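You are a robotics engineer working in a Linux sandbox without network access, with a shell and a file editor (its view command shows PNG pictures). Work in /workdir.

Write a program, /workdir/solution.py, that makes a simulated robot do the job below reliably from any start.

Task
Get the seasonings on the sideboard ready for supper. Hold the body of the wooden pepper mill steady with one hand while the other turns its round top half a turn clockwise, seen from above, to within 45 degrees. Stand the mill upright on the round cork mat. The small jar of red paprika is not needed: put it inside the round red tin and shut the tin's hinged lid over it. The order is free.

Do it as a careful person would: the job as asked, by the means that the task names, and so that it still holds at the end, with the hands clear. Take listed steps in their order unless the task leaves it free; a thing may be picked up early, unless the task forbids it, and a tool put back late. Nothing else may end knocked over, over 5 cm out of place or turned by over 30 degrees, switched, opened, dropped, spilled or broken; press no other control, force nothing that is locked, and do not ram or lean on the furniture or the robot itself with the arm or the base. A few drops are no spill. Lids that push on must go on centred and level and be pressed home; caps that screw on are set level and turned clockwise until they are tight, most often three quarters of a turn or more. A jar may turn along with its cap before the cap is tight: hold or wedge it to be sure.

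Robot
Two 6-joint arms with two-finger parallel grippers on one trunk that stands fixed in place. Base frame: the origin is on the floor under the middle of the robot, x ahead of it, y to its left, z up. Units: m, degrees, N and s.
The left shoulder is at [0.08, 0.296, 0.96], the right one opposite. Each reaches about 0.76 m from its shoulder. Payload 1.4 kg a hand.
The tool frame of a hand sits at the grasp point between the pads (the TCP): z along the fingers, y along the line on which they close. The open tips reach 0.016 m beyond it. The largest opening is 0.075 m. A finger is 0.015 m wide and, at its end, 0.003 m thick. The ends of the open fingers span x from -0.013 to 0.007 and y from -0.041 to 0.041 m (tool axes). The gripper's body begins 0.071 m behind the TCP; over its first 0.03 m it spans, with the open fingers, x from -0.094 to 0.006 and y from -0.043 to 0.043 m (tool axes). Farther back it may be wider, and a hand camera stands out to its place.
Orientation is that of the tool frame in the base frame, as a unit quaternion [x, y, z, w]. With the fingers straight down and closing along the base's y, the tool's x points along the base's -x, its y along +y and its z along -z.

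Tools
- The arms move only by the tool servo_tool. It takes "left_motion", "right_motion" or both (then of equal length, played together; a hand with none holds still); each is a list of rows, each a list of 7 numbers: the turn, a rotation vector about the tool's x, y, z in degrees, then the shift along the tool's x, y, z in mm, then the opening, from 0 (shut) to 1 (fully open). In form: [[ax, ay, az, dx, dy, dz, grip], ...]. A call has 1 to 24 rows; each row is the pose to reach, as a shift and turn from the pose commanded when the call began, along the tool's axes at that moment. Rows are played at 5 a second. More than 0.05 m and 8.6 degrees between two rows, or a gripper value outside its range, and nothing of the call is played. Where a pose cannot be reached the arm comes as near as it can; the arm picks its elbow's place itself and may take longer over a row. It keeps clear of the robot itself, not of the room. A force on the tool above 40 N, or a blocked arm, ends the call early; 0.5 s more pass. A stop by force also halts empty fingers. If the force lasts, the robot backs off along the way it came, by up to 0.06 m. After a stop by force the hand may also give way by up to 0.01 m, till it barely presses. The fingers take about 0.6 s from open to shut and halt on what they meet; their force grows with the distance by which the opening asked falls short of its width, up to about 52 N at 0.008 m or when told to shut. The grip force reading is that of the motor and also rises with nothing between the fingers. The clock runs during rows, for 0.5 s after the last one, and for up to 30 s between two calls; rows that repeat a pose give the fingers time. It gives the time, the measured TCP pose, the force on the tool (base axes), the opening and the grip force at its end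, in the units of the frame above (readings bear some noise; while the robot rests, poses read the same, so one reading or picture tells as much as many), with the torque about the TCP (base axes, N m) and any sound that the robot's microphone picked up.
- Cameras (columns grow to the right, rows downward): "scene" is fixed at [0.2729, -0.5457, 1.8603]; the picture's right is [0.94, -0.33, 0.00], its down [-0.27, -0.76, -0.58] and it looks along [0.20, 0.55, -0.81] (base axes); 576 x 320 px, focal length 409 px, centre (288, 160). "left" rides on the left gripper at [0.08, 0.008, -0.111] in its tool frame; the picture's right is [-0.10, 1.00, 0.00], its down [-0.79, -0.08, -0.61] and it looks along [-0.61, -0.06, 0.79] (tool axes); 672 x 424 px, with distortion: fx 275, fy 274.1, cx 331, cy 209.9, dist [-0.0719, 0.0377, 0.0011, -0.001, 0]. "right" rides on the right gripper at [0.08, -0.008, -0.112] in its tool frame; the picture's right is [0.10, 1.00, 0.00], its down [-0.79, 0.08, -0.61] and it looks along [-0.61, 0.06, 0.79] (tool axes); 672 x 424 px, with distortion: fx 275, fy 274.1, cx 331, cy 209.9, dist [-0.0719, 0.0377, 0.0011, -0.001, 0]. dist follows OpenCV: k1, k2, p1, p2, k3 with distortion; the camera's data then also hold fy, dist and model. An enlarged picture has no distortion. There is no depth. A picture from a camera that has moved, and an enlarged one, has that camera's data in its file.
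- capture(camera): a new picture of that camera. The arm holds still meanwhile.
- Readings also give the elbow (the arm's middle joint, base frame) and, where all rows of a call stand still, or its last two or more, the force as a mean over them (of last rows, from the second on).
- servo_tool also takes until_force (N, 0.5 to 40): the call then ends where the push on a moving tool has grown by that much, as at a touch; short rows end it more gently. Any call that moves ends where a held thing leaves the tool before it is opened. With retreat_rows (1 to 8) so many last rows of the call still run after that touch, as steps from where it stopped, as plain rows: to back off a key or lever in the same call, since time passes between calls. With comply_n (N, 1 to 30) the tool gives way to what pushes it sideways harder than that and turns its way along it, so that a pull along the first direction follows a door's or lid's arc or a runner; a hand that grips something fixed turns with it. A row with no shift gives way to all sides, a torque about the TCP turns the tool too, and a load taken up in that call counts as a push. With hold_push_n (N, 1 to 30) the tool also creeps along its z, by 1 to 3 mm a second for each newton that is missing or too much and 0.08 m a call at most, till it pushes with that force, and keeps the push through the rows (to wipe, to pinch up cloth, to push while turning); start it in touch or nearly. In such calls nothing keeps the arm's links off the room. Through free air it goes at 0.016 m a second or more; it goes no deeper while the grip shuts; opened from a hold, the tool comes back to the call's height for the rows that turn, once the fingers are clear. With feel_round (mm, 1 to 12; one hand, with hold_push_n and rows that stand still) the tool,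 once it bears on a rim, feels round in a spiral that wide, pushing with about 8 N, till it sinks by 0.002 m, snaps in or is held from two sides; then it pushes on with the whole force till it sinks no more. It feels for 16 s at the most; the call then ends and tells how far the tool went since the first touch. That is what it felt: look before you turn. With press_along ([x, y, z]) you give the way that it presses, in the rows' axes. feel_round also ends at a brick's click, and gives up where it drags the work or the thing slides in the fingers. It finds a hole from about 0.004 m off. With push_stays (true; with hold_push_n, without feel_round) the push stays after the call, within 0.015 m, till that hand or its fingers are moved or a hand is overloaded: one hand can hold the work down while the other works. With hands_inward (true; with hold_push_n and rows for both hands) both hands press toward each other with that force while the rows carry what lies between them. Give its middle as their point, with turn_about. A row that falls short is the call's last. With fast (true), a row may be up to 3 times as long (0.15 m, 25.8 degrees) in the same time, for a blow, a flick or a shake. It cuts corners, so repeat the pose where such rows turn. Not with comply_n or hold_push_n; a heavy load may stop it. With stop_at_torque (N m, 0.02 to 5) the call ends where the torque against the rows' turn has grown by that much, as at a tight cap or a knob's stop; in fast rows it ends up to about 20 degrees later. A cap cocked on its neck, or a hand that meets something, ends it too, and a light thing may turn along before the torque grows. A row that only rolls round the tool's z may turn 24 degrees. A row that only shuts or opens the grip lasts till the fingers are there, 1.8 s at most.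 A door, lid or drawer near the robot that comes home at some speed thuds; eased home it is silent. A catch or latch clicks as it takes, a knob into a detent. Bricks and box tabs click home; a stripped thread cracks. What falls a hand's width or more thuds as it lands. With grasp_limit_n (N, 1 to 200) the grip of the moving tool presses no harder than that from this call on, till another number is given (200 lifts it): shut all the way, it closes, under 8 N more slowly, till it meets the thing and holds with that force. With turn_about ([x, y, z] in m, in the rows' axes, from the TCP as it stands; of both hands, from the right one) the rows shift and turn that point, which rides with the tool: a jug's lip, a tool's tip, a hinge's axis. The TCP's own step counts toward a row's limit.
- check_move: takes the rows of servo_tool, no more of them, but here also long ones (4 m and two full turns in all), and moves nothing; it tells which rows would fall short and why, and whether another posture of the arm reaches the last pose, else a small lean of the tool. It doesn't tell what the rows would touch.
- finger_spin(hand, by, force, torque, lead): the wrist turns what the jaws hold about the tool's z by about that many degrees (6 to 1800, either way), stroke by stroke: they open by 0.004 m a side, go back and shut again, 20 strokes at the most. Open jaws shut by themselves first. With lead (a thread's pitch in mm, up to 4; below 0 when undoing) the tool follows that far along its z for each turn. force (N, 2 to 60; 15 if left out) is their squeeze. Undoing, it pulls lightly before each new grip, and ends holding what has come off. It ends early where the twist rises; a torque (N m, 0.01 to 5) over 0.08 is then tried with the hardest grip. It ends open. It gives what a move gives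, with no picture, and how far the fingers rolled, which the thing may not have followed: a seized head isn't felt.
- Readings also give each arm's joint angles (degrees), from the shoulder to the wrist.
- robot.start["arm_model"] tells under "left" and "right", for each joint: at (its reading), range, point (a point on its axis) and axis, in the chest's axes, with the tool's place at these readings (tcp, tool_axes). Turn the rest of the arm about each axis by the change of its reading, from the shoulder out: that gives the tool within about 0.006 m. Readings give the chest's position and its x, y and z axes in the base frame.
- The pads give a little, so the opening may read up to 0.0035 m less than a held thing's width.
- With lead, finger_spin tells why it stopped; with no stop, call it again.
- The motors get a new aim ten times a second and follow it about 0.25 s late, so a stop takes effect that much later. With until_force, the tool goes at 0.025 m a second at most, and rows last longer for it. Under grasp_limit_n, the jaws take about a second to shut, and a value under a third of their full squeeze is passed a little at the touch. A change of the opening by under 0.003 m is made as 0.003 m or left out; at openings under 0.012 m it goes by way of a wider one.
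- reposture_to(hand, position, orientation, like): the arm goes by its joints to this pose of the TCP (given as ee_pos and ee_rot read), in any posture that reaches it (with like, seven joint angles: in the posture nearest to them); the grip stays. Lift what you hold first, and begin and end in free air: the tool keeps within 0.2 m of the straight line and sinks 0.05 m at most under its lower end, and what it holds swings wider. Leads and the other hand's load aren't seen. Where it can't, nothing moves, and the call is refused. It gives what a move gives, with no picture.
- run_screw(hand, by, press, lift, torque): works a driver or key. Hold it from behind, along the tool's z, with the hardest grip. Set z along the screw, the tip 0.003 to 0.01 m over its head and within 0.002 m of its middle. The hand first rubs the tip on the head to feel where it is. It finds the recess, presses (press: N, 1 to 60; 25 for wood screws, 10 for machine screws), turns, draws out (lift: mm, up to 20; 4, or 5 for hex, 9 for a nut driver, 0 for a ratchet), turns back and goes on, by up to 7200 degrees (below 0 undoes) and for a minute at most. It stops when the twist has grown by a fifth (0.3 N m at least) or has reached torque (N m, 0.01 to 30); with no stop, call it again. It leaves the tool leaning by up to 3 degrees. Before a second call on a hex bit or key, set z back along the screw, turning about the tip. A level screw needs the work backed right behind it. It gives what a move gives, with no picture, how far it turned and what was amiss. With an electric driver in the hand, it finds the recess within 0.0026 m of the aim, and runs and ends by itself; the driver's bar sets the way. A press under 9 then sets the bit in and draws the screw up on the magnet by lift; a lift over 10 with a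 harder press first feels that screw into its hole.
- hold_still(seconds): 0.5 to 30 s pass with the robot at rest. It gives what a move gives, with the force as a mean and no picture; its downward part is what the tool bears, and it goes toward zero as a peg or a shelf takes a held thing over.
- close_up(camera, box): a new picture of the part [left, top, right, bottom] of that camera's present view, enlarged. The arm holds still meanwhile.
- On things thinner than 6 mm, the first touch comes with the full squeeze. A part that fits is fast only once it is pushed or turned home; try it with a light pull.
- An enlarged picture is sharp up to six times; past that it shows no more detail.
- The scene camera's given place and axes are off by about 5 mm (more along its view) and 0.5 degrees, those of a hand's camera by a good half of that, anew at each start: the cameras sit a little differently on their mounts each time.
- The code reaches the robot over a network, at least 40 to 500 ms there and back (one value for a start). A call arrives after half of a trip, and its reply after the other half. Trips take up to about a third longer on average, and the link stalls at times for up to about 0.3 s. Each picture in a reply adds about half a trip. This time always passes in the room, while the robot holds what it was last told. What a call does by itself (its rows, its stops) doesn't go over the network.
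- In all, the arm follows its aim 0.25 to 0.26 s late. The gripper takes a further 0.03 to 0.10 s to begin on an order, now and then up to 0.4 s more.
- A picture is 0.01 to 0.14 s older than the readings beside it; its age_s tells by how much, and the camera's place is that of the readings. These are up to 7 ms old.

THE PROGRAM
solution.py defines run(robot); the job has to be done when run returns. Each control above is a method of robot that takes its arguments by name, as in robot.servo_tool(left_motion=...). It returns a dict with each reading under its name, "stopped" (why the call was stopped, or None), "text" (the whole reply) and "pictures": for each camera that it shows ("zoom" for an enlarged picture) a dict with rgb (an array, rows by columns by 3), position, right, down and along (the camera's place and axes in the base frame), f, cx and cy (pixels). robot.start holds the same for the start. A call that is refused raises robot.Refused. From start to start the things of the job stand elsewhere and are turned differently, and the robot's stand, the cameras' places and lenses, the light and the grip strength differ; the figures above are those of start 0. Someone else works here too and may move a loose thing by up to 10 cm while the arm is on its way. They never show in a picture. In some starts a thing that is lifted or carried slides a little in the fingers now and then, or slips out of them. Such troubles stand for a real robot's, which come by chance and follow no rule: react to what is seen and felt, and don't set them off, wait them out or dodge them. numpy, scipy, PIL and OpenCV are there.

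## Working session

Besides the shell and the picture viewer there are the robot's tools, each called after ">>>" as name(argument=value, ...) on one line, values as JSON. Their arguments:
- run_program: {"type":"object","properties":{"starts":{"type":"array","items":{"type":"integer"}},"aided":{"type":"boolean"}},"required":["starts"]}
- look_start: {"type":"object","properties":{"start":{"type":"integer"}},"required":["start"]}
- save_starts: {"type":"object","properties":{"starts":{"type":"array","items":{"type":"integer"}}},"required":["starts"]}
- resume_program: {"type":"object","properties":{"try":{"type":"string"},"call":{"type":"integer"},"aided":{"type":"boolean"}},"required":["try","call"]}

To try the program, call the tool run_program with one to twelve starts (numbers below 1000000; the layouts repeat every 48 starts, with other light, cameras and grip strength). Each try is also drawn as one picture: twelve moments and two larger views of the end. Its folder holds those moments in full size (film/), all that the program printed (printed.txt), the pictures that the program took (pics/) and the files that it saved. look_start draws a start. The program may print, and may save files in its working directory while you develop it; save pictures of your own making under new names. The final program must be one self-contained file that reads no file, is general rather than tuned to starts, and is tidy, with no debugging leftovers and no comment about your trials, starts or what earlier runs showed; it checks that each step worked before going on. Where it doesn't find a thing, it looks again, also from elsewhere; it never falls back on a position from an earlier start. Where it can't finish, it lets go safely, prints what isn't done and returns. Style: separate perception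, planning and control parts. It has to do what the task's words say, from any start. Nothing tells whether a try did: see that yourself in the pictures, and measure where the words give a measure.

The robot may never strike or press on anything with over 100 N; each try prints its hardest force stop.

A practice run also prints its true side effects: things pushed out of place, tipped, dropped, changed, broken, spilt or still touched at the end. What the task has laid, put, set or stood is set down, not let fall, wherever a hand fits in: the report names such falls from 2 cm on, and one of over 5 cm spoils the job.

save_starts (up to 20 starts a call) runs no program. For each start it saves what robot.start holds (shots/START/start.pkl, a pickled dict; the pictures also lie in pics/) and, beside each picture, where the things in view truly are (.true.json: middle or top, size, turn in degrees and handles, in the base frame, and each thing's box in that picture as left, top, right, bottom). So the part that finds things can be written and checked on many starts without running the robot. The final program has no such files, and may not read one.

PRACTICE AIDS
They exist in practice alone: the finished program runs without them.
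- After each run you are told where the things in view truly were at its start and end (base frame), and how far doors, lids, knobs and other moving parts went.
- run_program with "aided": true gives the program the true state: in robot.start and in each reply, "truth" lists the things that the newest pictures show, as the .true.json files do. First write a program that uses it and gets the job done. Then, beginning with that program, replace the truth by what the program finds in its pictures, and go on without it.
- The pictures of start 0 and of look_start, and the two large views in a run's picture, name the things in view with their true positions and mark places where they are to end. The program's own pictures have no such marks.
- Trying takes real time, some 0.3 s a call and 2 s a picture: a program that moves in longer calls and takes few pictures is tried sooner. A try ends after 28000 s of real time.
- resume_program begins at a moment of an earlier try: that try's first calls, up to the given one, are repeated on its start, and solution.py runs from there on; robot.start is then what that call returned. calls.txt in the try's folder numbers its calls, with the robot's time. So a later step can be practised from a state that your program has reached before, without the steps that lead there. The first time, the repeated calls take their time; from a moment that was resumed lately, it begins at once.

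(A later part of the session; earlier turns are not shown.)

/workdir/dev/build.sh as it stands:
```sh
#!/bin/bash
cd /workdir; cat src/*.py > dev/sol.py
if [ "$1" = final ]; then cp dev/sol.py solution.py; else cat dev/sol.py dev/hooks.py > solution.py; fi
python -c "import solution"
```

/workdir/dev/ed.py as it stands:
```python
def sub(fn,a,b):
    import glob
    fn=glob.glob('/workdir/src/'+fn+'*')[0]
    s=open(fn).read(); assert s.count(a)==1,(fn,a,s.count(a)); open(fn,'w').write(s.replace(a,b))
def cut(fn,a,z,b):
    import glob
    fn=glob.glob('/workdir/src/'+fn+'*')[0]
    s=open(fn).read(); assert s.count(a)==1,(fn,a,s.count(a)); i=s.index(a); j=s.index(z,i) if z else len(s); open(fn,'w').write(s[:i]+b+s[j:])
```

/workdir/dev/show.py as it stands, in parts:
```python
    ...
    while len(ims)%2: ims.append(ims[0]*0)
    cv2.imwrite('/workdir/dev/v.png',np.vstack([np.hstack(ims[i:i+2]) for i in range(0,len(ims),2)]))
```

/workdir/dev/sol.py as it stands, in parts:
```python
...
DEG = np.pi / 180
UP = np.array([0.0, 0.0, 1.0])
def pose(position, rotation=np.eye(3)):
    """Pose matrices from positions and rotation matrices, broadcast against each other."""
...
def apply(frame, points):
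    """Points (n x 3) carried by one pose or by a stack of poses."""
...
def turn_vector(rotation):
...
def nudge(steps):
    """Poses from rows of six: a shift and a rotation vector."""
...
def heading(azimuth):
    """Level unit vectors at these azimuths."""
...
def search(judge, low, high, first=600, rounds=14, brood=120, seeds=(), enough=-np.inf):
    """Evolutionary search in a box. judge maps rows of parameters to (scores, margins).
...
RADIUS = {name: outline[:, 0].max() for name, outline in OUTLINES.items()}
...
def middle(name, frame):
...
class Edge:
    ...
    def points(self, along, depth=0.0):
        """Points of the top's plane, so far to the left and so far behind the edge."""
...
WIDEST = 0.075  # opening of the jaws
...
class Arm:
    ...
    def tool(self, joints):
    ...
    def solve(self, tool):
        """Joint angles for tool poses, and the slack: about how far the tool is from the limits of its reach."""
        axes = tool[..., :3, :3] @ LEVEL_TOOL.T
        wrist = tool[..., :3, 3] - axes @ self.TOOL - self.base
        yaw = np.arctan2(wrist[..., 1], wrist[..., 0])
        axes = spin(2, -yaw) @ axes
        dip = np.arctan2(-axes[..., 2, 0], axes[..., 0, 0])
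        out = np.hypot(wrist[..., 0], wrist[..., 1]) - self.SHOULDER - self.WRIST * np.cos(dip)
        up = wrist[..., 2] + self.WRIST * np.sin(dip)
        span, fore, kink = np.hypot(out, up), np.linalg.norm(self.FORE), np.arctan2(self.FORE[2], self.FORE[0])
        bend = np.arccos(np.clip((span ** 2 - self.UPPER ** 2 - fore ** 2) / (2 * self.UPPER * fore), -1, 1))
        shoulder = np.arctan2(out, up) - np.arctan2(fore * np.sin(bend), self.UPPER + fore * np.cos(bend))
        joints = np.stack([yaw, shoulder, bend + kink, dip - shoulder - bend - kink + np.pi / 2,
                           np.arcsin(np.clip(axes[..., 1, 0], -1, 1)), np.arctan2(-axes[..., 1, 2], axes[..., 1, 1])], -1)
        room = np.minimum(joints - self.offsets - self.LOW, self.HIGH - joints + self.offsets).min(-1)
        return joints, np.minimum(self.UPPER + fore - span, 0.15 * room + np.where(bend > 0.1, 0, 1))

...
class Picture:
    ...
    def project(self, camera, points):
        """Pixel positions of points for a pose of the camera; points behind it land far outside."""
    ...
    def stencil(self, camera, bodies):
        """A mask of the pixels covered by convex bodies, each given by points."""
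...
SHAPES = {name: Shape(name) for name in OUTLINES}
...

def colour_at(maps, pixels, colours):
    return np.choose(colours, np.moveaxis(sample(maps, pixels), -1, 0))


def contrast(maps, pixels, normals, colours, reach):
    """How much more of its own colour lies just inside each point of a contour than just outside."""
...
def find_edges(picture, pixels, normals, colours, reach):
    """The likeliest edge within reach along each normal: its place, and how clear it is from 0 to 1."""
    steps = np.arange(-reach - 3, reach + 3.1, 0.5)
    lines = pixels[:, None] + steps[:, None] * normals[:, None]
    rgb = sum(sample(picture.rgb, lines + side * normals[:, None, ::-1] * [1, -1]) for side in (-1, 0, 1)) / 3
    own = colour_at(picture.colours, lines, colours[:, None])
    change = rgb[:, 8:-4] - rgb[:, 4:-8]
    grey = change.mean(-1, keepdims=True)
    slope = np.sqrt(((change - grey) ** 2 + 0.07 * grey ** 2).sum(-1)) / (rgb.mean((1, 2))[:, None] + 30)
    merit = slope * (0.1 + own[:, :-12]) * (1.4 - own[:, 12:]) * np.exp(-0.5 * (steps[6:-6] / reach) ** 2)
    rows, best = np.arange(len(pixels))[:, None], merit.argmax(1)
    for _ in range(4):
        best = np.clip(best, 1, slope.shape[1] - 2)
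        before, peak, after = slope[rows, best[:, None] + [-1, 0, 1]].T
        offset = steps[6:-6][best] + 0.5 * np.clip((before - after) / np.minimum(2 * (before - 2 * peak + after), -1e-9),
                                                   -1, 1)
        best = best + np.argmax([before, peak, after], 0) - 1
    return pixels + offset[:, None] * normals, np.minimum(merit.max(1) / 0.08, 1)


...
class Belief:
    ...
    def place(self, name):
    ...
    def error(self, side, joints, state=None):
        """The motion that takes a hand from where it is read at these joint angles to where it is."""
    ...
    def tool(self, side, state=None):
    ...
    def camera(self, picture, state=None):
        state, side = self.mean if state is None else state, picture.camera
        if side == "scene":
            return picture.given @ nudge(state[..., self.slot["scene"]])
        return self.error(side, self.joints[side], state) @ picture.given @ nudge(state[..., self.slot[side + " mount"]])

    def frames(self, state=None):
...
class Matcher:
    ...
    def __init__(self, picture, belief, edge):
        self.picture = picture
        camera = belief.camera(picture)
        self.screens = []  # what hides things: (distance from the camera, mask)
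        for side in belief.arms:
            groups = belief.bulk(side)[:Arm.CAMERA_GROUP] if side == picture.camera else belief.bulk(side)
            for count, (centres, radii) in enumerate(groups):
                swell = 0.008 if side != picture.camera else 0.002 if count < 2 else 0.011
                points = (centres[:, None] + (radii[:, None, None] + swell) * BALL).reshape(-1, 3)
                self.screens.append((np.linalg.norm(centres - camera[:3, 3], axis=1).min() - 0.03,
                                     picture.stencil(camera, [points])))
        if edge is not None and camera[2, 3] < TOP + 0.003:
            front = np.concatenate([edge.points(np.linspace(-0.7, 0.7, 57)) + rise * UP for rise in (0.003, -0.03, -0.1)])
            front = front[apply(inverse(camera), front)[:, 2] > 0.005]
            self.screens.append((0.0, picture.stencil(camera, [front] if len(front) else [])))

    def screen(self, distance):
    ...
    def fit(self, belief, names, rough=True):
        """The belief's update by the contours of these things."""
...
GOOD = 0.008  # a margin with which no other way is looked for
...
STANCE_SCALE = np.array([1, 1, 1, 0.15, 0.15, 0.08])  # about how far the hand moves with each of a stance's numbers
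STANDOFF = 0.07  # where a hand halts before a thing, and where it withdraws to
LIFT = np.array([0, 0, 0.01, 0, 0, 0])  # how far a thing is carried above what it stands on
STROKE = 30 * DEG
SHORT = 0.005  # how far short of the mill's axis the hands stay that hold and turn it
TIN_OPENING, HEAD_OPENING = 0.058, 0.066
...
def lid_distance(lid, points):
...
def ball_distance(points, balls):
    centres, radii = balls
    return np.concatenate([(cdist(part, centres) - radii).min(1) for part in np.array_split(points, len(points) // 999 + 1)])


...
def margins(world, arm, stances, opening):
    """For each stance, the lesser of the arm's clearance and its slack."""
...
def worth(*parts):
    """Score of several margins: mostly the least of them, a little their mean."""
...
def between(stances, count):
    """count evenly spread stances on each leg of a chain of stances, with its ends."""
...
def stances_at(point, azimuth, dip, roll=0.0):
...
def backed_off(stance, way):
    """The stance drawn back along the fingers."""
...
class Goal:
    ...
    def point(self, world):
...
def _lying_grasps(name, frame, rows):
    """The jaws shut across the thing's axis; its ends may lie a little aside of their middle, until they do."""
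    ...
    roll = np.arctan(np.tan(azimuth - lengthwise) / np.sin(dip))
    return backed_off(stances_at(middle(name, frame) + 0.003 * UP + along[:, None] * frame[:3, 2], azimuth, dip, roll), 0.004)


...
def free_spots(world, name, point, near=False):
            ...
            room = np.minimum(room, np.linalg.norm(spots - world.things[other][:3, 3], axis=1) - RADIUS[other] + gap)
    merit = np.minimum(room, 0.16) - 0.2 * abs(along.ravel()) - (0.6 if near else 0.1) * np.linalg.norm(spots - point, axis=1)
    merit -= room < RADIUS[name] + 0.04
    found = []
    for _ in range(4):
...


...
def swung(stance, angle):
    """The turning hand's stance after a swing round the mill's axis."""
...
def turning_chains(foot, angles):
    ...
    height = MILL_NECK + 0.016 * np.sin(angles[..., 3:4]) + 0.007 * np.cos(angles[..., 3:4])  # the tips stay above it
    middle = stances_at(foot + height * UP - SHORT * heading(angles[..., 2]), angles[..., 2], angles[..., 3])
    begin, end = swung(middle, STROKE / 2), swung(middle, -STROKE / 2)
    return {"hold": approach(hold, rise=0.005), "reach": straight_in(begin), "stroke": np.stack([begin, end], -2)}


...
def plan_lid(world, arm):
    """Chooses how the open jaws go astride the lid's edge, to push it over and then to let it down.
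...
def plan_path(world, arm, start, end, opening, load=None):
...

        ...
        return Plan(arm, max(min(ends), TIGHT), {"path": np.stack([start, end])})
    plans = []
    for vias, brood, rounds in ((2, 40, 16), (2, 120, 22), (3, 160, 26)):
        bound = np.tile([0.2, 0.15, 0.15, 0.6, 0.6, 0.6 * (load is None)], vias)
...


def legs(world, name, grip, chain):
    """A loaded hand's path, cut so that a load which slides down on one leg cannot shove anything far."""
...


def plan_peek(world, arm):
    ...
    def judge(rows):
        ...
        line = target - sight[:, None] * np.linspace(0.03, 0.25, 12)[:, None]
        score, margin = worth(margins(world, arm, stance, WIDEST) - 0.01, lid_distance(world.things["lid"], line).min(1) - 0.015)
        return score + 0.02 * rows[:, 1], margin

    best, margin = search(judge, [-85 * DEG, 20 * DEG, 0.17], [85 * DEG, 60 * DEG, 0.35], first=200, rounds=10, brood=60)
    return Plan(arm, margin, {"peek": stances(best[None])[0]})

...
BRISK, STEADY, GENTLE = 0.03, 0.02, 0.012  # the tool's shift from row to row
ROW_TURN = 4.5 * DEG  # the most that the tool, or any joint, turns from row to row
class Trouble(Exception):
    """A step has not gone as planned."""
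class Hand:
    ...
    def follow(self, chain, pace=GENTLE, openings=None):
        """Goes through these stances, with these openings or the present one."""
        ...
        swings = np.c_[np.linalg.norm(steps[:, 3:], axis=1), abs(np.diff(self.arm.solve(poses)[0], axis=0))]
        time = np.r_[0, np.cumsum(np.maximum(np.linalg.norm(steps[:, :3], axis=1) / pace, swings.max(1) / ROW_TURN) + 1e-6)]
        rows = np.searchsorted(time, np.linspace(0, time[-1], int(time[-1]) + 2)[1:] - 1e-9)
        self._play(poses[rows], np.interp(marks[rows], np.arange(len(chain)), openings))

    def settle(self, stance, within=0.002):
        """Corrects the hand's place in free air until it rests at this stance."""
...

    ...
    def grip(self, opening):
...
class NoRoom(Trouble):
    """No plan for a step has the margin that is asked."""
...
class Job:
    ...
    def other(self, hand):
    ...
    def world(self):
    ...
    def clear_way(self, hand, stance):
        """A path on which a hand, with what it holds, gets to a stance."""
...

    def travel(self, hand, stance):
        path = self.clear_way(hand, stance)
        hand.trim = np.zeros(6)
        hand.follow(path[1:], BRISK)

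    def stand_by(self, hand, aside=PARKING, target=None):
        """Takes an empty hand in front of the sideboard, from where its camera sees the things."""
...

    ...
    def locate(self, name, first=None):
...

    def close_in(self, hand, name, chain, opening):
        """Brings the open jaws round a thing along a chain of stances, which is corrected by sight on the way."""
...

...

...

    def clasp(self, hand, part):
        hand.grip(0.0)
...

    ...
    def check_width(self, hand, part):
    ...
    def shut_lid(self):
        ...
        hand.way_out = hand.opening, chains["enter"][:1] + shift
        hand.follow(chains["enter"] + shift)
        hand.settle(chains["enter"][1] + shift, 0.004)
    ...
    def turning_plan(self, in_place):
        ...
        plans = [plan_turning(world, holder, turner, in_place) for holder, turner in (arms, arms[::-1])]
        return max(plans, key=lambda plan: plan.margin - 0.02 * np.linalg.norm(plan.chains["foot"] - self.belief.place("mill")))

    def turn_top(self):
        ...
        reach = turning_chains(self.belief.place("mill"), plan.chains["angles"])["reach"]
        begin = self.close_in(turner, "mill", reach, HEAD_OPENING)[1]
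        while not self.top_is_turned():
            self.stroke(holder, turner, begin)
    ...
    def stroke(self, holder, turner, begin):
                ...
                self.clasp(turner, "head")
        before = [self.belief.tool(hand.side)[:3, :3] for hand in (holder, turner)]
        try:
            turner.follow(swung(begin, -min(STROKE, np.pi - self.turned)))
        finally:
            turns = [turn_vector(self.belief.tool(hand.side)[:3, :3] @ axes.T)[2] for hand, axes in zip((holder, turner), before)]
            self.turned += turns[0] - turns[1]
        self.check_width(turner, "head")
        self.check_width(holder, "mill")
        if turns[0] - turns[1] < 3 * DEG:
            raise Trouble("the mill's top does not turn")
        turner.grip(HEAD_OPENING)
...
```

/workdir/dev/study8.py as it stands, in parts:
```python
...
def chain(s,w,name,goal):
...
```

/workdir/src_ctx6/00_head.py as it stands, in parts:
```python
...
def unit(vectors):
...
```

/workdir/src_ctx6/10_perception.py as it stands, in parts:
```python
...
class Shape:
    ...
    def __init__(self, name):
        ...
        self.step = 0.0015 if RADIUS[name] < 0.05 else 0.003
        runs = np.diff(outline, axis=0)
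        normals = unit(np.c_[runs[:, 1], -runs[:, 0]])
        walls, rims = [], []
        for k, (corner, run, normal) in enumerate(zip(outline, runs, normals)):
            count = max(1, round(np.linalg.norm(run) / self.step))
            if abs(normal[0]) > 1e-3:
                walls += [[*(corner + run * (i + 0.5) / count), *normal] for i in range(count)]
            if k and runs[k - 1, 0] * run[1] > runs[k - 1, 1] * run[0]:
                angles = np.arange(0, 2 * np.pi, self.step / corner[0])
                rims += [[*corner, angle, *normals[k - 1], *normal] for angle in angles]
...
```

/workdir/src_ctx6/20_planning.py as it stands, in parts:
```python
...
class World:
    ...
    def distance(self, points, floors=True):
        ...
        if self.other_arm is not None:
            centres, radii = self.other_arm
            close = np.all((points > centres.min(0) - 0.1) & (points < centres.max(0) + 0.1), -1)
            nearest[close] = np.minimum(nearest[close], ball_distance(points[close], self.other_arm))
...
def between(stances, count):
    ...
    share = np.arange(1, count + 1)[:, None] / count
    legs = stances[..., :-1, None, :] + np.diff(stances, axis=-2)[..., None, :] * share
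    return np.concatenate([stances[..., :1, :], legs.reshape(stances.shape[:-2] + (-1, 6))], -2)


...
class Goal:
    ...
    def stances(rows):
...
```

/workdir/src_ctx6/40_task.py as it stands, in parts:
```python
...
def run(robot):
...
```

```bash
cd /workdir; sed -n 330,640p src/10_perception.py
```

```text
                mask |= cover
        return mask

    def contours(self, belief, state, names, border):
        """Per thing, the part of its contour that is in view, and that part's share.

        A part is given by points, normals, colours, and how telling the points are: little against their own colour.
        """
        picture, camera, frames = self.picture, belief.camera(self.picture, state), belief.frames(state)
        distance = {name: np.linalg.norm(middle(name, frame) - camera[:3, 3]) for name, frame in frames.items()}
        masks = {name: picture.stencil(camera, apply(frame, SHAPES[name].slices)) for name, frame in frames.items()}
        covered, parts, shares = np.zeros(picture.size[::-1], np.uint8), {}, {}
        for name in sorted(frames, key=lambda each: distance[each] + (each == "mat")):
            if name in names:
                points, normals, colours = SHAPES[name].contour(picture, camera, frames[name])
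                pixels = picture.project(camera, points)
                beside = {other: sample(mask, pixels + 2.5 * normals) > 0 for other, mask in masks.items()}
                hidden = covered | self.screen(distance[name])
                keep = ~beside[name] & picture.inside(pixels, border) & (apply(inverse(camera), points)[:, 2] > 0.02)
                keep &= sample(hidden, pixels + 2 * normals) + sample(hidden, pixels - 2 * normals) == 0
                telling = np.where(np.any([beside[other] & (colours == COLOUR[other]) for other in masks], 0), 0.25, 1)
                if keep.sum() >= 6:
                    parts[name] = points[keep], normals[keep], colours[keep], telling[keep]
                    shares[name] = keep.sum() / (~beside[name]).sum()
            covered |= masks[name]
        return parts, shares

    def flow(self, belief, state, parts, root):
        """The contour points' pixels, and how they move with each column of the covariance's root."""
        states = state + np.r_[np.zeros((1, len(state))), 1e-3 * root.T]
        cameras, frames = belief.camera(self.picture, states), belief.frames(states)
        pixels = np.concatenate([self.picture.project(inverse(frames[name]) @ cameras,
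                                                      apply(inverse(frames[name][0]), points))
                                 for name, (points, *_) in parts.items()], 1)
        return pixels[0], np.moveaxis(pixels[1:] - pixels[0], 0, -1) / 1e-3

    def align(self, belief, names, root):
        """A rough match by colours alone, for when the belief is many pixels off."""
        parts, _ = self.contours(belief, belief.mean, names, -30)
        if not parts:
            return np.zeros(root.shape[1])
        pixels, flow = self.flow(belief, belief.mean, parts, root)
        _, normals, colours, _ = (np.concatenate(column) for column in zip(*parts.values()))
        weights = np.concatenate([np.full(len(points), len(points) ** -0.5) for points, *_ in parts.values()])
        _, sizes, axes = np.linalg.svd(flow.reshape(-1, root.shape[1]) / np.sqrt(len(pixels)), full_matrices=False)
        axes = axes[:8][sizes[:8] > 1.0]
        if sizes[0] < 2.5:
            return np.zeros(root.shape[1])
        flow, reach = flow @ axes.T, np.clip(sizes[0] / 4, 3, 6)
        maps = cv2.GaussianBlur(self.picture.colours, (0, 0), reach / 2)

        def judge(rows):
            moved = pixels + np.einsum("pak,nk->npa", flow, rows)
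            match = contrast(maps, moved, normals, colours, reach) * self.picture.inside(moved, reach + 2)
            score = match @ weights / weights.sum() - 0.008 * (rows ** 2).sum(1)
            return score, score

        seeds = np.random.default_rng(0).normal(0, 1.3, (int(min(8 * sizes[0] ** 2, 3000)), len(axes)))
        bound = np.full(len(axes), 3.5)
        return search(judge, -bound, bound, first=1, rounds=16, brood=100, seeds=[seeds, 0 * bound])[0] @ axes

    def fit(self, belief, names, rough=True):
        """The belief's update by the contours of these things."""
        values, vectors = np.linalg.eigh(belief.covariance)
        root = (vectors * np.sqrt(np.maximum(values, 0)))[:, values > 1e-13]
        steps = self.align(belief, names, root) if rough else np.zeros(root.shape[1])
        for reach in (8, 5, 3, 2, 2):
            state = belief.mean + root @ steps
            parts, shares = self.contours(belief, state, names, reach + 4)
            if not parts:
                return Fit(belief, 0.0, {}, {})
            points, normals, colours, telling = (np.concatenate(column) for column in zip(*parts.values()))
            pixels, flow = self.flow(belief, state, parts, root)
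            edges, clear = find_edges(self.picture, pixels, normals, colours, reach)
            slopes = np.einsum("pak,pa->pk", flow, normals)
            gaps = ((edges - pixels) * normals).sum(1) + slopes @ steps
            scale = self.picture.focal[0] / np.linalg.norm(points - belief.camera(self.picture, state)[:3, 3], axis=1)
            noise = np.hypot(0.6, 0.0005 * scale)
            for _ in range(4):
                misses = (gaps - slopes @ steps) / np.maximum(noise, reach / 3)
                weights = clear / (1 + misses ** 2) ** 2 / (2 * noise) ** 2
                information = slopes.T @ (weights[:, None] * slopes) + np.eye(len(steps))
                steps = np.linalg.solve(information, slopes.T @ (weights * gaps))
        borne = (clear * (abs(gaps - slopes @ steps) < 1.3 * noise)
                 + contrast(self.picture.colours, pixels, normals, colours, np.maximum(2.5, 0.003 * scale)[:, None])) / 2
        owners = np.repeat(list(parts), [len(part[0]) for part in parts.values()])
        after = belief.copy()
        after.mean, after.covariance = belief.mean + root @ steps, root @ np.linalg.solve(information, root.T)
        quality = {name: np.average(borne, weights=telling * (owners == name)) for name in parts}
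        return Fit(after, steps @ steps, quality, shares)

    def places(self, belief, name, others, tiles, may_lie):
        """The likeliest poses of a thing that rests on one of the tiles, judged by the colours that others leave."""
        picture, camera, frames = self.picture, belief.camera(self.picture), belief.frames()
        taken = picture.stencil(camera, [body for other in others for body in apply(frames[other], SHAPES[other].slices)])
        free = picture.colours * (1 - cv2.dilate(taken, np.ones((3, 3), np.uint8)))[..., None]
        blurred = {reach: cv2.GaussianBlur(free, (0, 0), reach / 2) for reach in (2, 4, 8)}
        grid = np.stack(np.meshgrid(*[np.arange(-5.5, 6) * TILE / 12] * 2, [0.0]), -1).reshape(-1, 3)

        def scores(part, frame):
            scale = picture.focal[0] / np.linalg.norm(frame[:3, 3] - camera[:3, 3])
            reach = min(blurred, key=lambda each: abs(each - 0.005 * scale))
            points, normals, colours = SHAPES[part].contour(picture, camera, frame, 0.2 * RADIUS[part] * scale)
            pixels = picture.project(camera, points + grid[:, None])
            match = contrast(blurred[reach], pixels, normals, colours, reach) * picture.inside(pixels, reach + 2)
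            return match.sum(1) / max(len(points), 1)

        probes = tiles[:, None] + np.concatenate([grid + share * HEIGHT[name] * UP for share in (0.2, 0.5, 0.8)])
        tiles = tiles[(sample(blurred[2], picture.project(camera, probes))[..., COLOUR[name]].max(1) > 0.3)
                      & (np.linalg.norm(tiles - camera[:3, 3], axis=1) > RADIUS[name] + 0.05)]
        attitudes = [np.eye(4), *lying_pose(name, np.zeros(3), np.arange(12 * may_lie) * 30 * DEG)]
        tried = np.array([shifted(attitude, tile) for attitude in attitudes for tile in tiles]).reshape(-1, 4, 4)
        merit, found = np.array([scores(name, frame) for frame in tried]), []
        while merit.max(initial=0) > 0.12 and len(found) < 4 + may_lie:
            best, shift = np.unravel_index(merit.argmax(), merit.shape)
            found.append((merit.max(), shifted(tried[best], grid[shift])))
            gaps = np.linalg.norm(middle(name, tried)[:, None] + grid - middle(name, found[-1][1]), axis=-1)
            merit[(gaps < RADIUS[name]) & (tried[:, None, :3, 2] @ tried[best, :3, 2] > 0.7)] = 0
        if name == "tin":
            azimuths, bodies, found = np.arange(36) * 10 * DEG, found, []
            for _, body in bodies:
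                lids = lid_frame(pose(body[:3, 3], spin(2, azimuths)), belief.lid_angle)
                merit = scores("tin", body) + 0.7 * np.array([scores("lid", lid) for lid in lids])
                for _ in range(3):
                    way, shift = np.unravel_index(merit.argmax(), merit.shape)
                    found.append((merit.max(), pose(body[:3, 3] + grid[shift], spin(2, azimuths[way]))))
                    merit[np.cos(azimuths - azimuths[way]) > 0.8] = -1
        return [frame for _, frame in sorted(found, key=lambda each: -each[0])[:5]]

    def lid_angles(self, belief):
        """The lid's opening angles, the likeliest first."""
        picture, camera, angles = self.picture, belief.camera(self.picture), np.arange(0, 106, 5) * DEG
        maps, merit = cv2.GaussianBlur(picture.colours, (0, 0), 1.5), []
        for lid in lid_frame(belief.frames()["tin"], angles):
            points, normals, colours = SHAPES["lid"].contour(picture, camera, lid)
            merit.append(contrast(maps, picture.project(camera, points), normals, colours, 3).mean())
        return angles[np.argsort(merit)[::-1]]

    def wood_in_tin(self, belief):
        """The wood-coloured area, in square metres, that shows through the tin's mouth."""
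        picture, camera, frames = self.picture, belief.camera(self.picture), belief.frames()
        mouth = apply(frames["tin"], (RADIUS["tin"] - 0.008) * heading(np.arange(24) * np.pi / 12) + HEIGHT["tin"] * UP)
        distance = np.linalg.norm(mouth.mean(0) - camera[:3, 3])
        if camera[2, 3] < mouth[0, 2] + 0.02:
            return 0.0
        others = [apply(frames[name], SHAPES[name].slices.reshape(-1, 3)) for name in {"lid", "mill"} & set(frames)]
        hidden = self.screen(distance) | picture.stencil(camera, [*others, apply(frames["lid"], KNOB + 0.02 * BALL)])
        wood = cv2.erode(picture.colours[..., WOOD], np.ones((2, 2), np.uint8))
        return wood[picture.stencil(camera, [mouth]) > hidden].sum() * (distance / picture.focal[0]) ** 2

    def edge_merit(self, belief, edges):
        """How clearly the picture shows the upper and the lower border of the sideboard's apron at these edges."""
        picture, camera = self.picture, belief.camera(self.picture)
        hidden = self.screen(np.inf) | picture.stencil(camera, [body for name, frame in belief.frames().items()
                                                                for body in apply(frame, SHAPES[name].slices)])
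        free = cv2.erode(np.pad(1 - hidden[8:-8, 8:-8], 8), np.ones((7, 7), np.uint8))
        shade = np.log(cv2.GaussianBlur(picture.rgb[..., 2], (0, 0), 1.0) + 20)
        merit, along = 0.0, np.arange(-0.45, 0.6, 0.015)
        for drop, step in ((0.0, 0.05), (APRON, 0.2)):
            lines = picture.project(camera, Edge(edges[:, :1], edges[:, 1:]).points(along) - drop * UP)
            normals = unit(np.gradient(lines, axis=1))[..., ::-1] * [1, -1]
            change = abs(sample(shade, lines + 1.5 * normals) - sample(shade, lines - 1.5 * normals))
            shown = sample(free, lines) * ((drop == 0) | (edges[:, :1] > camera[0, 3] + 0.03))
            merit += (np.tanh(change / step) * shown).sum(1) / (shown.sum(1) + 10)
        return merit


class Sight:
    """Takes pictures and keeps the belief up to date with them."""

    def __init__(self, robot, belief):
        self.robot, self.belief, self.edge = robot, belief, None
        self.scene = Picture("scene", robot.start["pictures"]["scene"])
        self.edges = np.stack(np.meshgrid(np.arange(0.3, 0.65, 0.002), np.arange(-6, 6.1, 0.5) * DEG), -1).reshape(-1, 2)
        self.edge_merits = {}
        self.absences = Counter()  # thing: how many pictures have been searched for it in vain since it was last seen
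        self.empty_places = {"mill": [], "jar": []}  # where the small things have plainly not been since then
        self.may_lie = set()  # the things that may have fallen over
        self.matcher, self.joints = None, np.array(list(belief.joints.values()))  # at the latest picture

    def await_rest(self):
        """The soft arms swing on for a while after a long move, by more than their readings tell."""
        for allowed in (10 * DEG, 0.15 * DEG, 0.15 * DEG, 0.15 * DEG):
            before, self.joints = self.joints, np.array(list(self.belief.joints.values()))
            if abs(self.joints - before).max() < allowed:
                break
            self.belief.note(self.robot.hold_still(seconds=0.5))

    def look(self, camera, *wanted):
        """Takes a picture and tells which things it shows; the wanted ones are searched for all over it."""
        self.await_rest()
        picture = Picture(camera, self.robot.capture(camera=camera)["pictures"][camera])
        return self.interpret(picture, wanted)

    def look_closely(self, point, *wanted):
        """The same with the scene camera's enlarged picture of what lies round a point."""
        self.await_rest()
        scale = self.scene.focal[0] / np.linalg.norm(point - self.scene.given[:3, 3])
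        half = np.minimum(0.18 * scale / self.scene.size[1], 0.5) * self.scene.size
        middle = np.clip(self.scene.project(self.scene.given, point[None])[0], half, self.scene.size - half)
        reply = self.robot.close_up(camera="scene", box=np.r_[middle - half, middle + half].tolist())
        return self.interpret(Picture("scene", reply["pictures"]["zoom"]), wanted)

    def interpret(self, picture, wanted):
        """Updates the belief by a picture, searches it for what is wanted or missing, and tells what it shows."""
        belief = self.belief
        self.matcher = Matcher(picture, belief, self.edge)
        fit = self._track()
        seen, missing = {name for name in fit.visible if self._trusts(fit, name, KNOWN)}, fit.missing()
        if seen:
            belief.adopt((fit if len(seen) == len(fit.visible) else self.matcher.fit(belief, seen)).belief)
        if "tin" in seen and "lid" not in seen and "lid" in (*missing, *wanted):
            seen |= self._find_lid()
        if {"tin", "lid"} & missing - seen:
            seen -= {"tin", "lid"}
        for name in THINGS:
            parts = {"tin", "lid"} if name == "tin" else {name}
            if belief.holder(name):
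                seen |= self._find_held(name) if belief.holder(name) == picture.camera and name not in seen else set()
            elif parts & {*missing, *wanted} and not parts & seen:
                if name in self.empty_places and fit.lacks(name):
                    self.empty_places[name].append(belief.place(name))
                others = set(belief.frames()) - missing - parts | seen
                seen |= self._find(name, parts, others, fit.quality[name] if name in missing else 0.0)
                self.absences[name] += 1
        for name in seen:
            del self.absences[name]
            if name in self.empty_places and fit.shows(name, DOUBTED):
                self.empty_places[name].clear()
        return seen

    def _track(self):
        """Matches all things at their known places; if several fail, the hand may be farther off than thought."""
        belief, camera = self.belief, self.matcher.picture.camera
        for name in belief.anchors:
            belief.loosen(name, Belief.HELD if belief.holder(name) else spreads([0.4, 0.4, 0], 0))
        fit = self.matcher.fit(belief, belief.frames())
        if len(fit.missing()) > 1 and camera != "scene":
            doubter = belief.copy()
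            doubter.loosen(camera + " sway", 5 * Belief.SWAY)
            second = self.matcher.fit(doubter, belief.frames())
            if len(second.seen()) > len(fit.seen()) + 1:
                belief.adopt(doubter)
                return second
        return fit

    def _trusts(self, fit, name, demand):
        doubted = any(np.linalg.norm(fit.belief.place(name) - place) < 0.025 for place in self.empty_places.get(name, ()))
        return fit.shows(name, DOUBTED if doubted else demand)

    def _adopt_best(self, fits, names, demand=NEW):
        fits = [fit for fit in fits if all(self._trusts(fit, name, demand) for name in names)]
        if not fits:
            return set()
        self.belief.adopt(max(fits, key=lambda fit: sum((fit.quality[name] - 0.4) * fit.visible[name]
                                                        for name in names)).belief)
        return names

    def _tiles(self, name):
        """Where to search for a thing: near its last place, and the longer it has been away, the farther from it."""
        tiles = np.array([(x, y, TOP) for x in np.arange(0.33, 0.85, TILE) for y in np.arange(-0.6, 0.7, TILE)])
        frames = self.belief.frames()
        if self.edge is not None:
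            tiles = tiles[abs(self.edge.depth(tiles) - 0.15) < 0.19]
        if name in frames:
            tiles = tiles[np.linalg.norm(tiles - frames[name][:3, 3], axis=1) < 0.15 + 0.03 * self.absences[name]]
        if name in ("mill", "jar") and "mat" in frames:
            tiles[np.linalg.norm(tiles - frames["mat"][:3, 3], axis=1) < RADIUS["mat"] - 0.02, 2] += HEIGHT["mat"]
        return tiles

    def _find(self, name, parts, others, old_quality):
        """Searches the picture for a thing. Another place than its old one has to fit clearly better."""
        fits, old = [], self.belief.frames().get(name, np.eye(4))
        for frame in self.matcher.places(self.belief, name, others, self._tiles(name), name in self.may_lie):
            trial = self.belief.copy()
            trial.set_resting(name, frame)
            fit = self.matcher.fit(trial, parts, rough=False)
            if fit.quality.get(name, 0) > old_quality + 0.25 or np.linalg.norm(fit.belief.place(name) - old[:3, 3]) < 0.03:
                fits.append(fit)
        return self._adopt_best(fits, parts)

    def _find_held(self, name):
        fits = []
        for way in np.arange(0, 0.5 * HEIGHT[name], 0.012):
            trial = self.belief.copy()
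            trial.set_slid(name, way)
            fits.append(self.matcher.fit(trial, {name}))
        return self._adopt_best([fit for fit in fits if fit.belief.place(name)[2] > TOP - 0.006], {name}, KNOWN)

    def _find_lid(self):
        fits = []
        for angle in self.matcher.lid_angles(self.belief)[:3]:
            trial = self.belief.copy()
            trial.set_lid(angle, 5 * DEG)
            fits.append(self.matcher.fit(trial, {"lid"}, rough=False))
        return self._adopt_best(fits, {"lid"})

    def weigh_edge(self):
        """Lets the latest picture, in place of its camera's earlier one, have a say in where the front edge is."""
        camera = self.matcher.picture.camera
        self.edge_merits[camera] = self.matcher.edge_merit(self.belief, self.edges) * (0.5 if camera == "scene" else 1)
        merit = sum(self.edge_merits.values())
        for parent, _ in self.belief.anchors.values():
            merit = merit - (abs(Edge(*self.edges.T).depth(parent[:3, 3]) - 0.15) > 0.15)
        self.edge = Edge(*self.edges[merit.argmax()])
```

```bash
cd /workdir; cat > /tmp/e1.py <<'EOF'
import sys; sys.path.insert(0,'/workdir/dev')
from ed import *
sub('20','''STANDOFF = 0.07  # where a hand halts before a thing, and where it withdraws to
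''','''WARY = 0.13  # from how far off a hand looks whether the thing that it goes for is still in its place
STANDOFF = 0.07  # where a hand halts before a thing, and where it withdraws to
''')
sub('20','''def legs(world, name, grip, chain):''','''def short_of(name, frame, chain):
    """The first part of a path, on which the hand stays well away from a thing at this pose."""
    path = between(chain, 20)
    gaps = np.linalg.norm(path[:, :3] - middle(name, frame), axis=1) - RADIUS[name]
    return path[np.logical_and.accumulate(gaps > WARY)]


def legs(world, name, grip, chain):''')
cut('40','    def travel(self, hand, stance):','    def stand_by(','''    def travel(self, hand, stance):
        hand.hurry(self.clear_way(hand, stance))

''')
sub('30','''    def settle(self, stance, within=0.002):''','''    def hurry(self, path):
        """Takes the empty hand along a path that begins where it is."""
        self.trim = np.zeros(6)
        self.follow(path[1:], BRISK)

    def settle(self, stance, within=0.002):''')
cut('40','    def close_in(self, hand, name, chain, opening):','    def clasp(','''    def correction(self, hand, name, planned):
        """Looks at a thing anew, and tells by how much the stances that were planned for it are off."""
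        self.locate(name, hand)
        frame = self.belief.frames()[name]
        shift = middle(name, frame) - middle(name, planned)
        if np.linalg.norm(shift) > 0.012 or abs(frame[:3, 2] @ planned[:3, 2]) < np.cos(8 * DEG):
            raise Trouble(f"the {name} is not where it was")
        return np.r_[shift, 0, 0, 0]

    def draw_near(self, hand, name, planned, halt, opening):
        """Takes a hand to its halt before a thing, and looks on the way whether the thing is still there."""
        if abs(hand.opening - opening) > 0.002:
            hand.grip(opening)
        path = short_of(name, planned, self.clear_way(hand, halt))
        if len(path) > 1:
            hand.hurry(path)
            self.correction(hand, name, planned)
        self.travel(hand, halt)
        hand.way_out = opening, halt[None]

    def close_in(self, hand, name, chain, opening):
        """Brings the open jaws round a thing along a chain of stances, which is corrected by sight on the way."""
        planned = self.belief.frames()[name]
        self.draw_near(hand, name, planned, chain[0], opening)
        halt, grasp = chain + self.correction(hand, name, planned)
        hand.follow(halt + (grasp - halt) * 0.4)
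        grasp = chain[1] + self.correction(hand, name, planned)
        hand.follow(grasp)
        hand.settle(grasp)
        return grasp

''')
sub('40','''        begin = self.close_in(turner, "mill", reach, HEAD_OPENING)[1]
''','''        begin = self.close_in(turner, "mill", reach, HEAD_OPENING)
''')
cut('40','''        plans = []
        for arm in sorted(self.belief.arms.values(), key=lambda arm: np.linalg.norm(self.belief.place("lid") - arm.base)):''','''        hand.follow(chains["enter"] + shift)''','''        plans, planned = [], self.belief.frames()["lid"]
        for arm in sorted(self.belief.arms.values(), key=lambda arm: np.linalg.norm(planned[:3, 3] - arm.base)):
            if not plans or plans[0].margin < GOOD:
                plans.append(plan_lid(self.world(), arm))
        plan = max(plans, key=lambda each: each.margin)
        if plan.margin < self.leeway.first:
            raise NoRoom("there is too little room to shut the lid")
        hand, chains = self.hands[plan.arm.name], plan.chains
        self.stand_by(self.other(hand))
        self.draw_near(hand, "lid", planned, chains["enter"][0], chains["openings"][0])
        shift = self.correction(hand, "lid", planned)
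''')
# long lines
sub('05','''        joints = np.stack([yaw, shoulder, bend + kink, dip - shoulder - bend - kink + np.pi / 2,
                           np.arcsin(np.clip(axes[..., 1, 0], -1, 1)), np.arctan2(-axes[..., 1, 2], axes[..., 1, 1])], -1)
''','''        swing, roll = np.arcsin(np.clip(axes[..., 1, 0], -1, 1)), np.arctan2(-axes[..., 1, 2], axes[..., 1, 1])
        joints = np.stack([yaw, shoulder, bend + kink, dip - shoulder - bend - kink + np.pi / 2, swing, roll], -1)
''')
sub('10','''        offset = steps[6:-6][best] + 0.5 * np.clip((before - after) / np.minimum(2 * (before - 2 * peak + after), -1e-9),
                                                   -1, 1)
''','''        curvature = np.minimum(2 * (before - 2 * peak + after), -1e-9)
        offset = steps[6:-6][best] + 0.5 * np.clip((before - after) / curvature, -1, 1)
''')
sub('10','''        return self.error(side, self.joints[side], state) @ picture.given @ nudge(state[..., self.slot[side + " mount"]])
''','''        mount = nudge(state[..., self.slot[side + " mount"]])
        return self.error(side, self.joints[side], state) @ picture.given @ mount
''')
sub('10','''            front = np.concatenate([edge.points(np.linspace(-0.7, 0.7, 57)) + rise * UP for rise in (0.003, -0.03, -0.1)])
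''','''            border = edge.points(np.linspace(-0.7, 0.7, 57))
            front = np.concatenate([border + rise * UP for rise in (0.003, -0.03, -0.1)])
''')
sub('10','''        borne = (clear * (abs(gaps - slopes @ steps) < 1.3 * noise)
                 + contrast(self.picture.colours, pixels, normals, colours, np.maximum(2.5, 0.003 * scale)[:, None])) / 2
''','''        coloured = contrast(self.picture.colours, pixels, normals, colours, np.maximum(2.5, 0.003 * scale)[:, None])
        borne = (clear * (abs(gaps - slopes @ steps) < 1.3 * noise) + coloured) / 2
''')
sub('10','''        taken = picture.stencil(camera, [body for other in others for body in apply(frames[other], SHAPES[other].slices)])
''','''        taken = picture.stencil(camera, bodies_of({other: frames[other] for other in others}))
''')
sub('10','''        hidden = self.screen(np.inf) | picture.stencil(camera, [body for name, frame in belief.frames().items()
                                                                for body in apply(frame, SHAPES[name].slices)])
''','''        hidden = self.screen(np.inf) | picture.stencil(camera, bodies_of(belief.frames()))
''')
sub('10','''def colour_at(maps, pixels, colours):''','''def bodies_of(frames):
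    """Convex bodies, each given by points, that fill the things at these poses."""
    return [body for name, frame in frames.items() for body in apply(frame, SHAPES[name].slices)]


def colour_at(maps, pixels, colours):''')
sub('10','''            azimuths, bodies, found = np.arange(36) * 10 * DEG, found, []
            for _, body in bodies:''','''            azimuths, bodies, found = np.arange(36) * 10 * DEG, found, []
            for _, body in bodies:''')
sub('10','''        self.edges = np.stack(np.meshgrid(np.arange(0.3, 0.65, 0.002), np.arange(-6, 6.1, 0.5) * DEG), -1).reshape(-1, 2)
''','''        fronts, facings = np.meshgrid(np.arange(0.3, 0.65, 0.002), np.arange(-6, 6.1, 0.5) * DEG)
        self.edges = np.c_[fronts.ravel(), facings.ravel()]
''')
sub('10','''        middle = np.clip(self.scene.project(self.scene.given, point[None])[0], half, self.scene.size - half)
        reply = self.robot.close_up(camera="scene", box=np.r_[middle - half, middle + half].tolist())
''','''        centre = np.clip(self.scene.project(self.scene.given, point[None])[0], half, self.scene.size - half)
        reply = self.robot.close_up(camera="scene", box=np.r_[centre - half, centre + half].tolist())
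''')
sub('10','''        doubted = any(np.linalg.norm(fit.belief.place(name) - place) < 0.025 for place in self.empty_places.get(name, ()))
''','''        doubted = any(np.linalg.norm(fit.belief.place(name) - spot) < 0.025 for spot in self.empty_places.get(name, ()))
''')
sub('10','''            if fit.quality.get(name, 0) > old_quality + 0.25 or np.linalg.norm(fit.belief.place(name) - old[:3, 3]) < 0.03:
''','''            way = np.linalg.norm(fit.belief.place(name) - old[:3, 3])
            if way < 0.03 or fit.quality.get(name, 0) > old_quality + 0.25:
''')
sub('20','''    return np.concatenate([(cdist(part, centres) - radii).min(1) for part in np.array_split(points, len(points) // 999 + 1)])
''','''    parts = np.array_split(points, len(points) // 999 + 1)
    return np.concatenate([(cdist(part, centres) - radii).min(1) for part in parts])
''')
sub('20','''    return backed_off(stances_at(middle(name, frame) + 0.003 * UP + along[:, None] * frame[:3, 2], azimuth, dip, roll), 0.004)
''','''    points = middle(name, frame) + 0.003 * UP + along[:, None] * frame[:3, 2]
    return backed_off(stances_at(points, azimuth, dip, roll), 0.004)
''')
sub('20','''    merit = np.minimum(room, 0.16) - 0.2 * abs(along.ravel()) - (0.6 if near else 0.1) * np.linalg.norm(spots - point, axis=1)
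    merit -= room < RADIUS[name] + 0.04
''','''    detour = (0.6 if near else 0.1) * np.linalg.norm(spots - point, axis=1)
    merit = np.minimum(room, 0.16) - 0.2 * abs(along.ravel()) - detour - (room < RADIUS[name] + 0.04)
''')
sub('20','''    middle = stances_at(foot + height * UP - SHORT * heading(angles[..., 2]), angles[..., 2], angles[..., 3])
    begin, end = swung(middle, STROKE / 2), swung(middle, -STROKE / 2)
''','''    halfway = stances_at(foot + height * UP - SHORT * heading(angles[..., 2]), angles[..., 2], angles[..., 3])
    begin, end = swung(halfway, STROKE / 2), swung(halfway, -STROKE / 2)
''')
sub('20','''        score, margin = worth(margins(world, arm, stance, WIDEST) - 0.01, lid_distance(world.things["lid"], line).min(1) - 0.015)
        return score + 0.02 * rows[:, 1], margin

    best, margin = search(judge, [-85 * DEG, 20 * DEG, 0.17], [85 * DEG, 60 * DEG, 0.35], first=200, rounds=10, brood=60)
''','''        view = lid_distance(world.things["lid"], line).min(1)
        score, margin = worth(margins(world, arm, stance, WIDEST) - 0.01, view - 0.015)
        return score + 0.02 * rows[:, 1], margin

    low, high = [-85 * DEG, 20 * DEG, 0.17], [85 * DEG, 60 * DEG, 0.35]
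    best, margin = search(judge, low, high, first=200, rounds=10, brood=60)
''')
sub('30','''        time = np.r_[0, np.cumsum(np.maximum(np.linalg.norm(steps[:, :3], axis=1) / pace, swings.max(1) / ROW_TURN) + 1e-6)]
''','''        durations = np.maximum(np.linalg.norm(steps[:, :3], axis=1) / pace, swings.max(1) / ROW_TURN)
        time = np.r_[0, np.cumsum(durations + 1e-6)]
''')
sub('40','''        return max(plans, key=lambda plan: plan.margin - 0.02 * np.linalg.norm(plan.chains["foot"] - self.belief.place("mill")))
''','''        now = self.belief.place("mill")
        return max(plans, key=lambda plan: plan.margin - 0.02 * np.linalg.norm(plan.chains["foot"] - now))
''')
sub('40','''        before = [self.belief.tool(hand.side)[:3, :3] for hand in (holder, turner)]
        try:
            turner.follow(swung(begin, -min(STROKE, np.pi - self.turned)))
        finally:
            turns = [turn_vector(self.belief.tool(hand.side)[:3, :3] @ axes.T)[2] for hand, axes in zip((holder, turner), before)]
            self.turned += turns[0] - turns[1]
        self.check_width(turner, "head")
        self.check_width(holder, "mill")
        if turns[0] - turns[1] < 3 * DEG:
''','''        before = {hand: self.belief.tool(hand.side)[:3, :3] for hand in (holder, turner)}
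        try:
            turner.follow(swung(begin, -min(STROKE, np.pi - self.turned)))
        finally:
            body, top = (turn_vector(self.belief.tool(hand.side)[:3, :3] @ axes.T)[2] for hand, axes in before.items())
            self.turned += body - top
        self.check_width(turner, "head")
        self.check_width(holder, "mill")
        if body - top < 3 * DEG:
''')
EOF
python /tmp/e1.py && dev/build.sh && awk 'length>120{print FILENAME": "FNR": "length}' src/*.py
cat > dev/unused.py <<'EOF'
import ast,re,sys,collections
src=open('/workdir/dev/sol.py').read(); t=ast.parse(src)
words=collections.Counter(re.findall(r'[A-Za-z_][A-Za-z_0-9]*',re.sub(r'#.*','',src)))
loads=collections.Counter()
for n in ast.walk(t):
    if isinstance(n,ast.Name) and isinstance(n.ctx,ast.Load): loads[n.id]+=1
    if isinstance(n,ast.Attribute) and isinstance(n.ctx,ast.Load): loads[n.attr]+=1
for n in ast.walk(t):
    if isinstance(n,(ast.FunctionDef,ast.ClassDef)) and not loads[n.name] and not n.name.startswith('__'): print('def',n.name,n.lineno)
    if isinstance(n,ast.Name) and isinstance(n.ctx,ast.Store) and not loads[n.id] and n.id!='_': print('var',n.id,n.lineno)
    if isinstance(n,ast.Attribute) and isinstance(n.ctx,ast.Store) and not loads[n.attr]: print('attr',n.attr,n.lineno)
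top={n.name for n in t.body if isinstance(n,(ast.FunctionDef,ast.ClassDef))}
for f in ast.walk(t):
    if isinstance(f,ast.FunctionDef):
        ld={n.id for n in ast.walk(f) if isinstance(n,ast.Name) and isinstance(n.ctx,ast.Load)}
        st={n.id for n in ast.walk(f) if isinstance(n,ast.Name) and isinstance(n.ctx,ast.Store)}|{a.arg for a in f.args.args}
        for s in st-ld-{'_','self'}: print('unused local',f.name,s)
        for s in st&top: print('shadow',f.name,s)
EOF
python dev/unused.py
```

```text
shadow between legs
shadow __init__ run
unused local distance radii
```

```bash
cd /workdir; cat > /tmp/e2.py <<'EOF'
import sys; sys.path.insert(0,'/workdir/dev')
from ed import *
sub('20','''    legs = stances[..., :-1, None, :] + np.diff(stances, axis=-2)[..., None, :] * share
    return np.concatenate([stances[..., :1, :], legs.reshape(stances.shape[:-2] + (-1, 6))], -2)
''','''    filled = stances[..., :-1, None, :] + np.diff(stances, axis=-2)[..., None, :] * share
    return np.concatenate([stances[..., :1, :], filled.reshape(stances.shape[:-2] + (-1, 6))], -2)
''')
sub('20','''            centres, radii = self.other_arm
            close''','''            centres = self.other_arm[0]
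            close''')
sub('10','''        for k, (corner, run, normal) in enumerate(zip(outline, runs, normals)):
            count = max(1, round(np.linalg.norm(run) / self.step))
            if abs(normal[0]) > 1e-3:
                walls += [[*(corner + run * (i + 0.5) / count), *normal] for i in range(count)]
            if k and runs[k - 1, 0] * run[1] > runs[k - 1, 1] * run[0]:
''','''        for k, (corner, side, normal) in enumerate(zip(outline, sides, normals)):
            count = max(1, round(np.linalg.norm(side) / self.step))
            if abs(normal[0]) > 1e-3:
                walls += [[*(corner + side * (i + 0.5) / count), *normal] for i in range(count)]
            if k and sides[k - 1, 0] * side[1] > sides[k - 1, 1] * side[0]:
''')
sub('10','''        runs = np.diff(outline, axis=0)
        normals = unit(np.c_[runs[:, 1], -runs[:, 0]])
''','''        sides = np.diff(outline, axis=0)
        normals = unit(np.c_[sides[:, 1], -sides[:, 0]])
''')
EOF
python /tmp/e2.py && dev/build.sh && python dev/unused.py; grep -n "def shut_lid" -A28 src/40_task.py; cat dev/lg.sh
```

```text
def run 1999
298:    def shut_lid(self):
299-        self.locate("lid", self.hands["right"])
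300-        plans, planned = [], self.belief.frames()["lid"]
301-        for arm in sorted(self.belief.arms.values(), key=lambda arm: np.linalg.norm(planned[:3, 3] - arm.base)):
302-            if not plans or plans[0].margin < GOOD:
303-                plans.append(plan_lid(self.world(), arm))
304-        plan = max(plans, key=lambda each: each.margin)
305-        if plan.margin < self.leeway.first:
306-            raise NoRoom("there is too little room to shut the lid")
307-        hand, chains = self.hands[plan.arm.name], plan.chains
308-        self.stand_by(self.other(hand))
309-        self.draw_near(hand, "lid", planned, chains["enter"][0], chains["openings"][0])
310-        shift = self.correction(hand, "lid", planned)
311-        hand.follow(chains["enter"] + shift)
312-        hand.settle(chains["enter"][1] + shift, 0.004)
313-        hand.way_out = None
314-        hand.follow(chains["swing"][1:] + shift, openings=chains["openings"][1:])
315-        hand.follow(chains["leave"][1:] + shift)
316-        self.belief.set_lid(0.0, 3 * DEG)
317-        self.belief.loosen("tin", spreads([6, 6, 0], [0, 0, 5]))
318-        self.stand_by(hand)
319-        self.belief.set_lid(LID_OPEN, 2 * DEG)  # it counts as open until a picture shows it otherwise
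320-        self.locate("lid", self.other(hand))
321-        if not self.lid_is_shut():
322-            raise Trouble("the lid is not shut")
323-
324-    def turning_plan(self, in_place):
325-        world, arms = self.world(), list(self.belief.arms.values())
326-        plans = [plan_turning(world, holder, turner, in_place) for holder, turner in (arms, arms[::-1])]
#!/bin/bash
# compact log: run, from-pattern, to-pattern
f=/workdir/runs/$1/log.txt
sed -n "${2:-1},${3:-\$}p" $f | sed -E 's/ sway \[[^]]*\]//; s/\[array.*//; s/ +/ /g; s/\[ /[/g; s/, /,/g; s/,-?0\)/)/g' | cut -c1-${W:-170}
```

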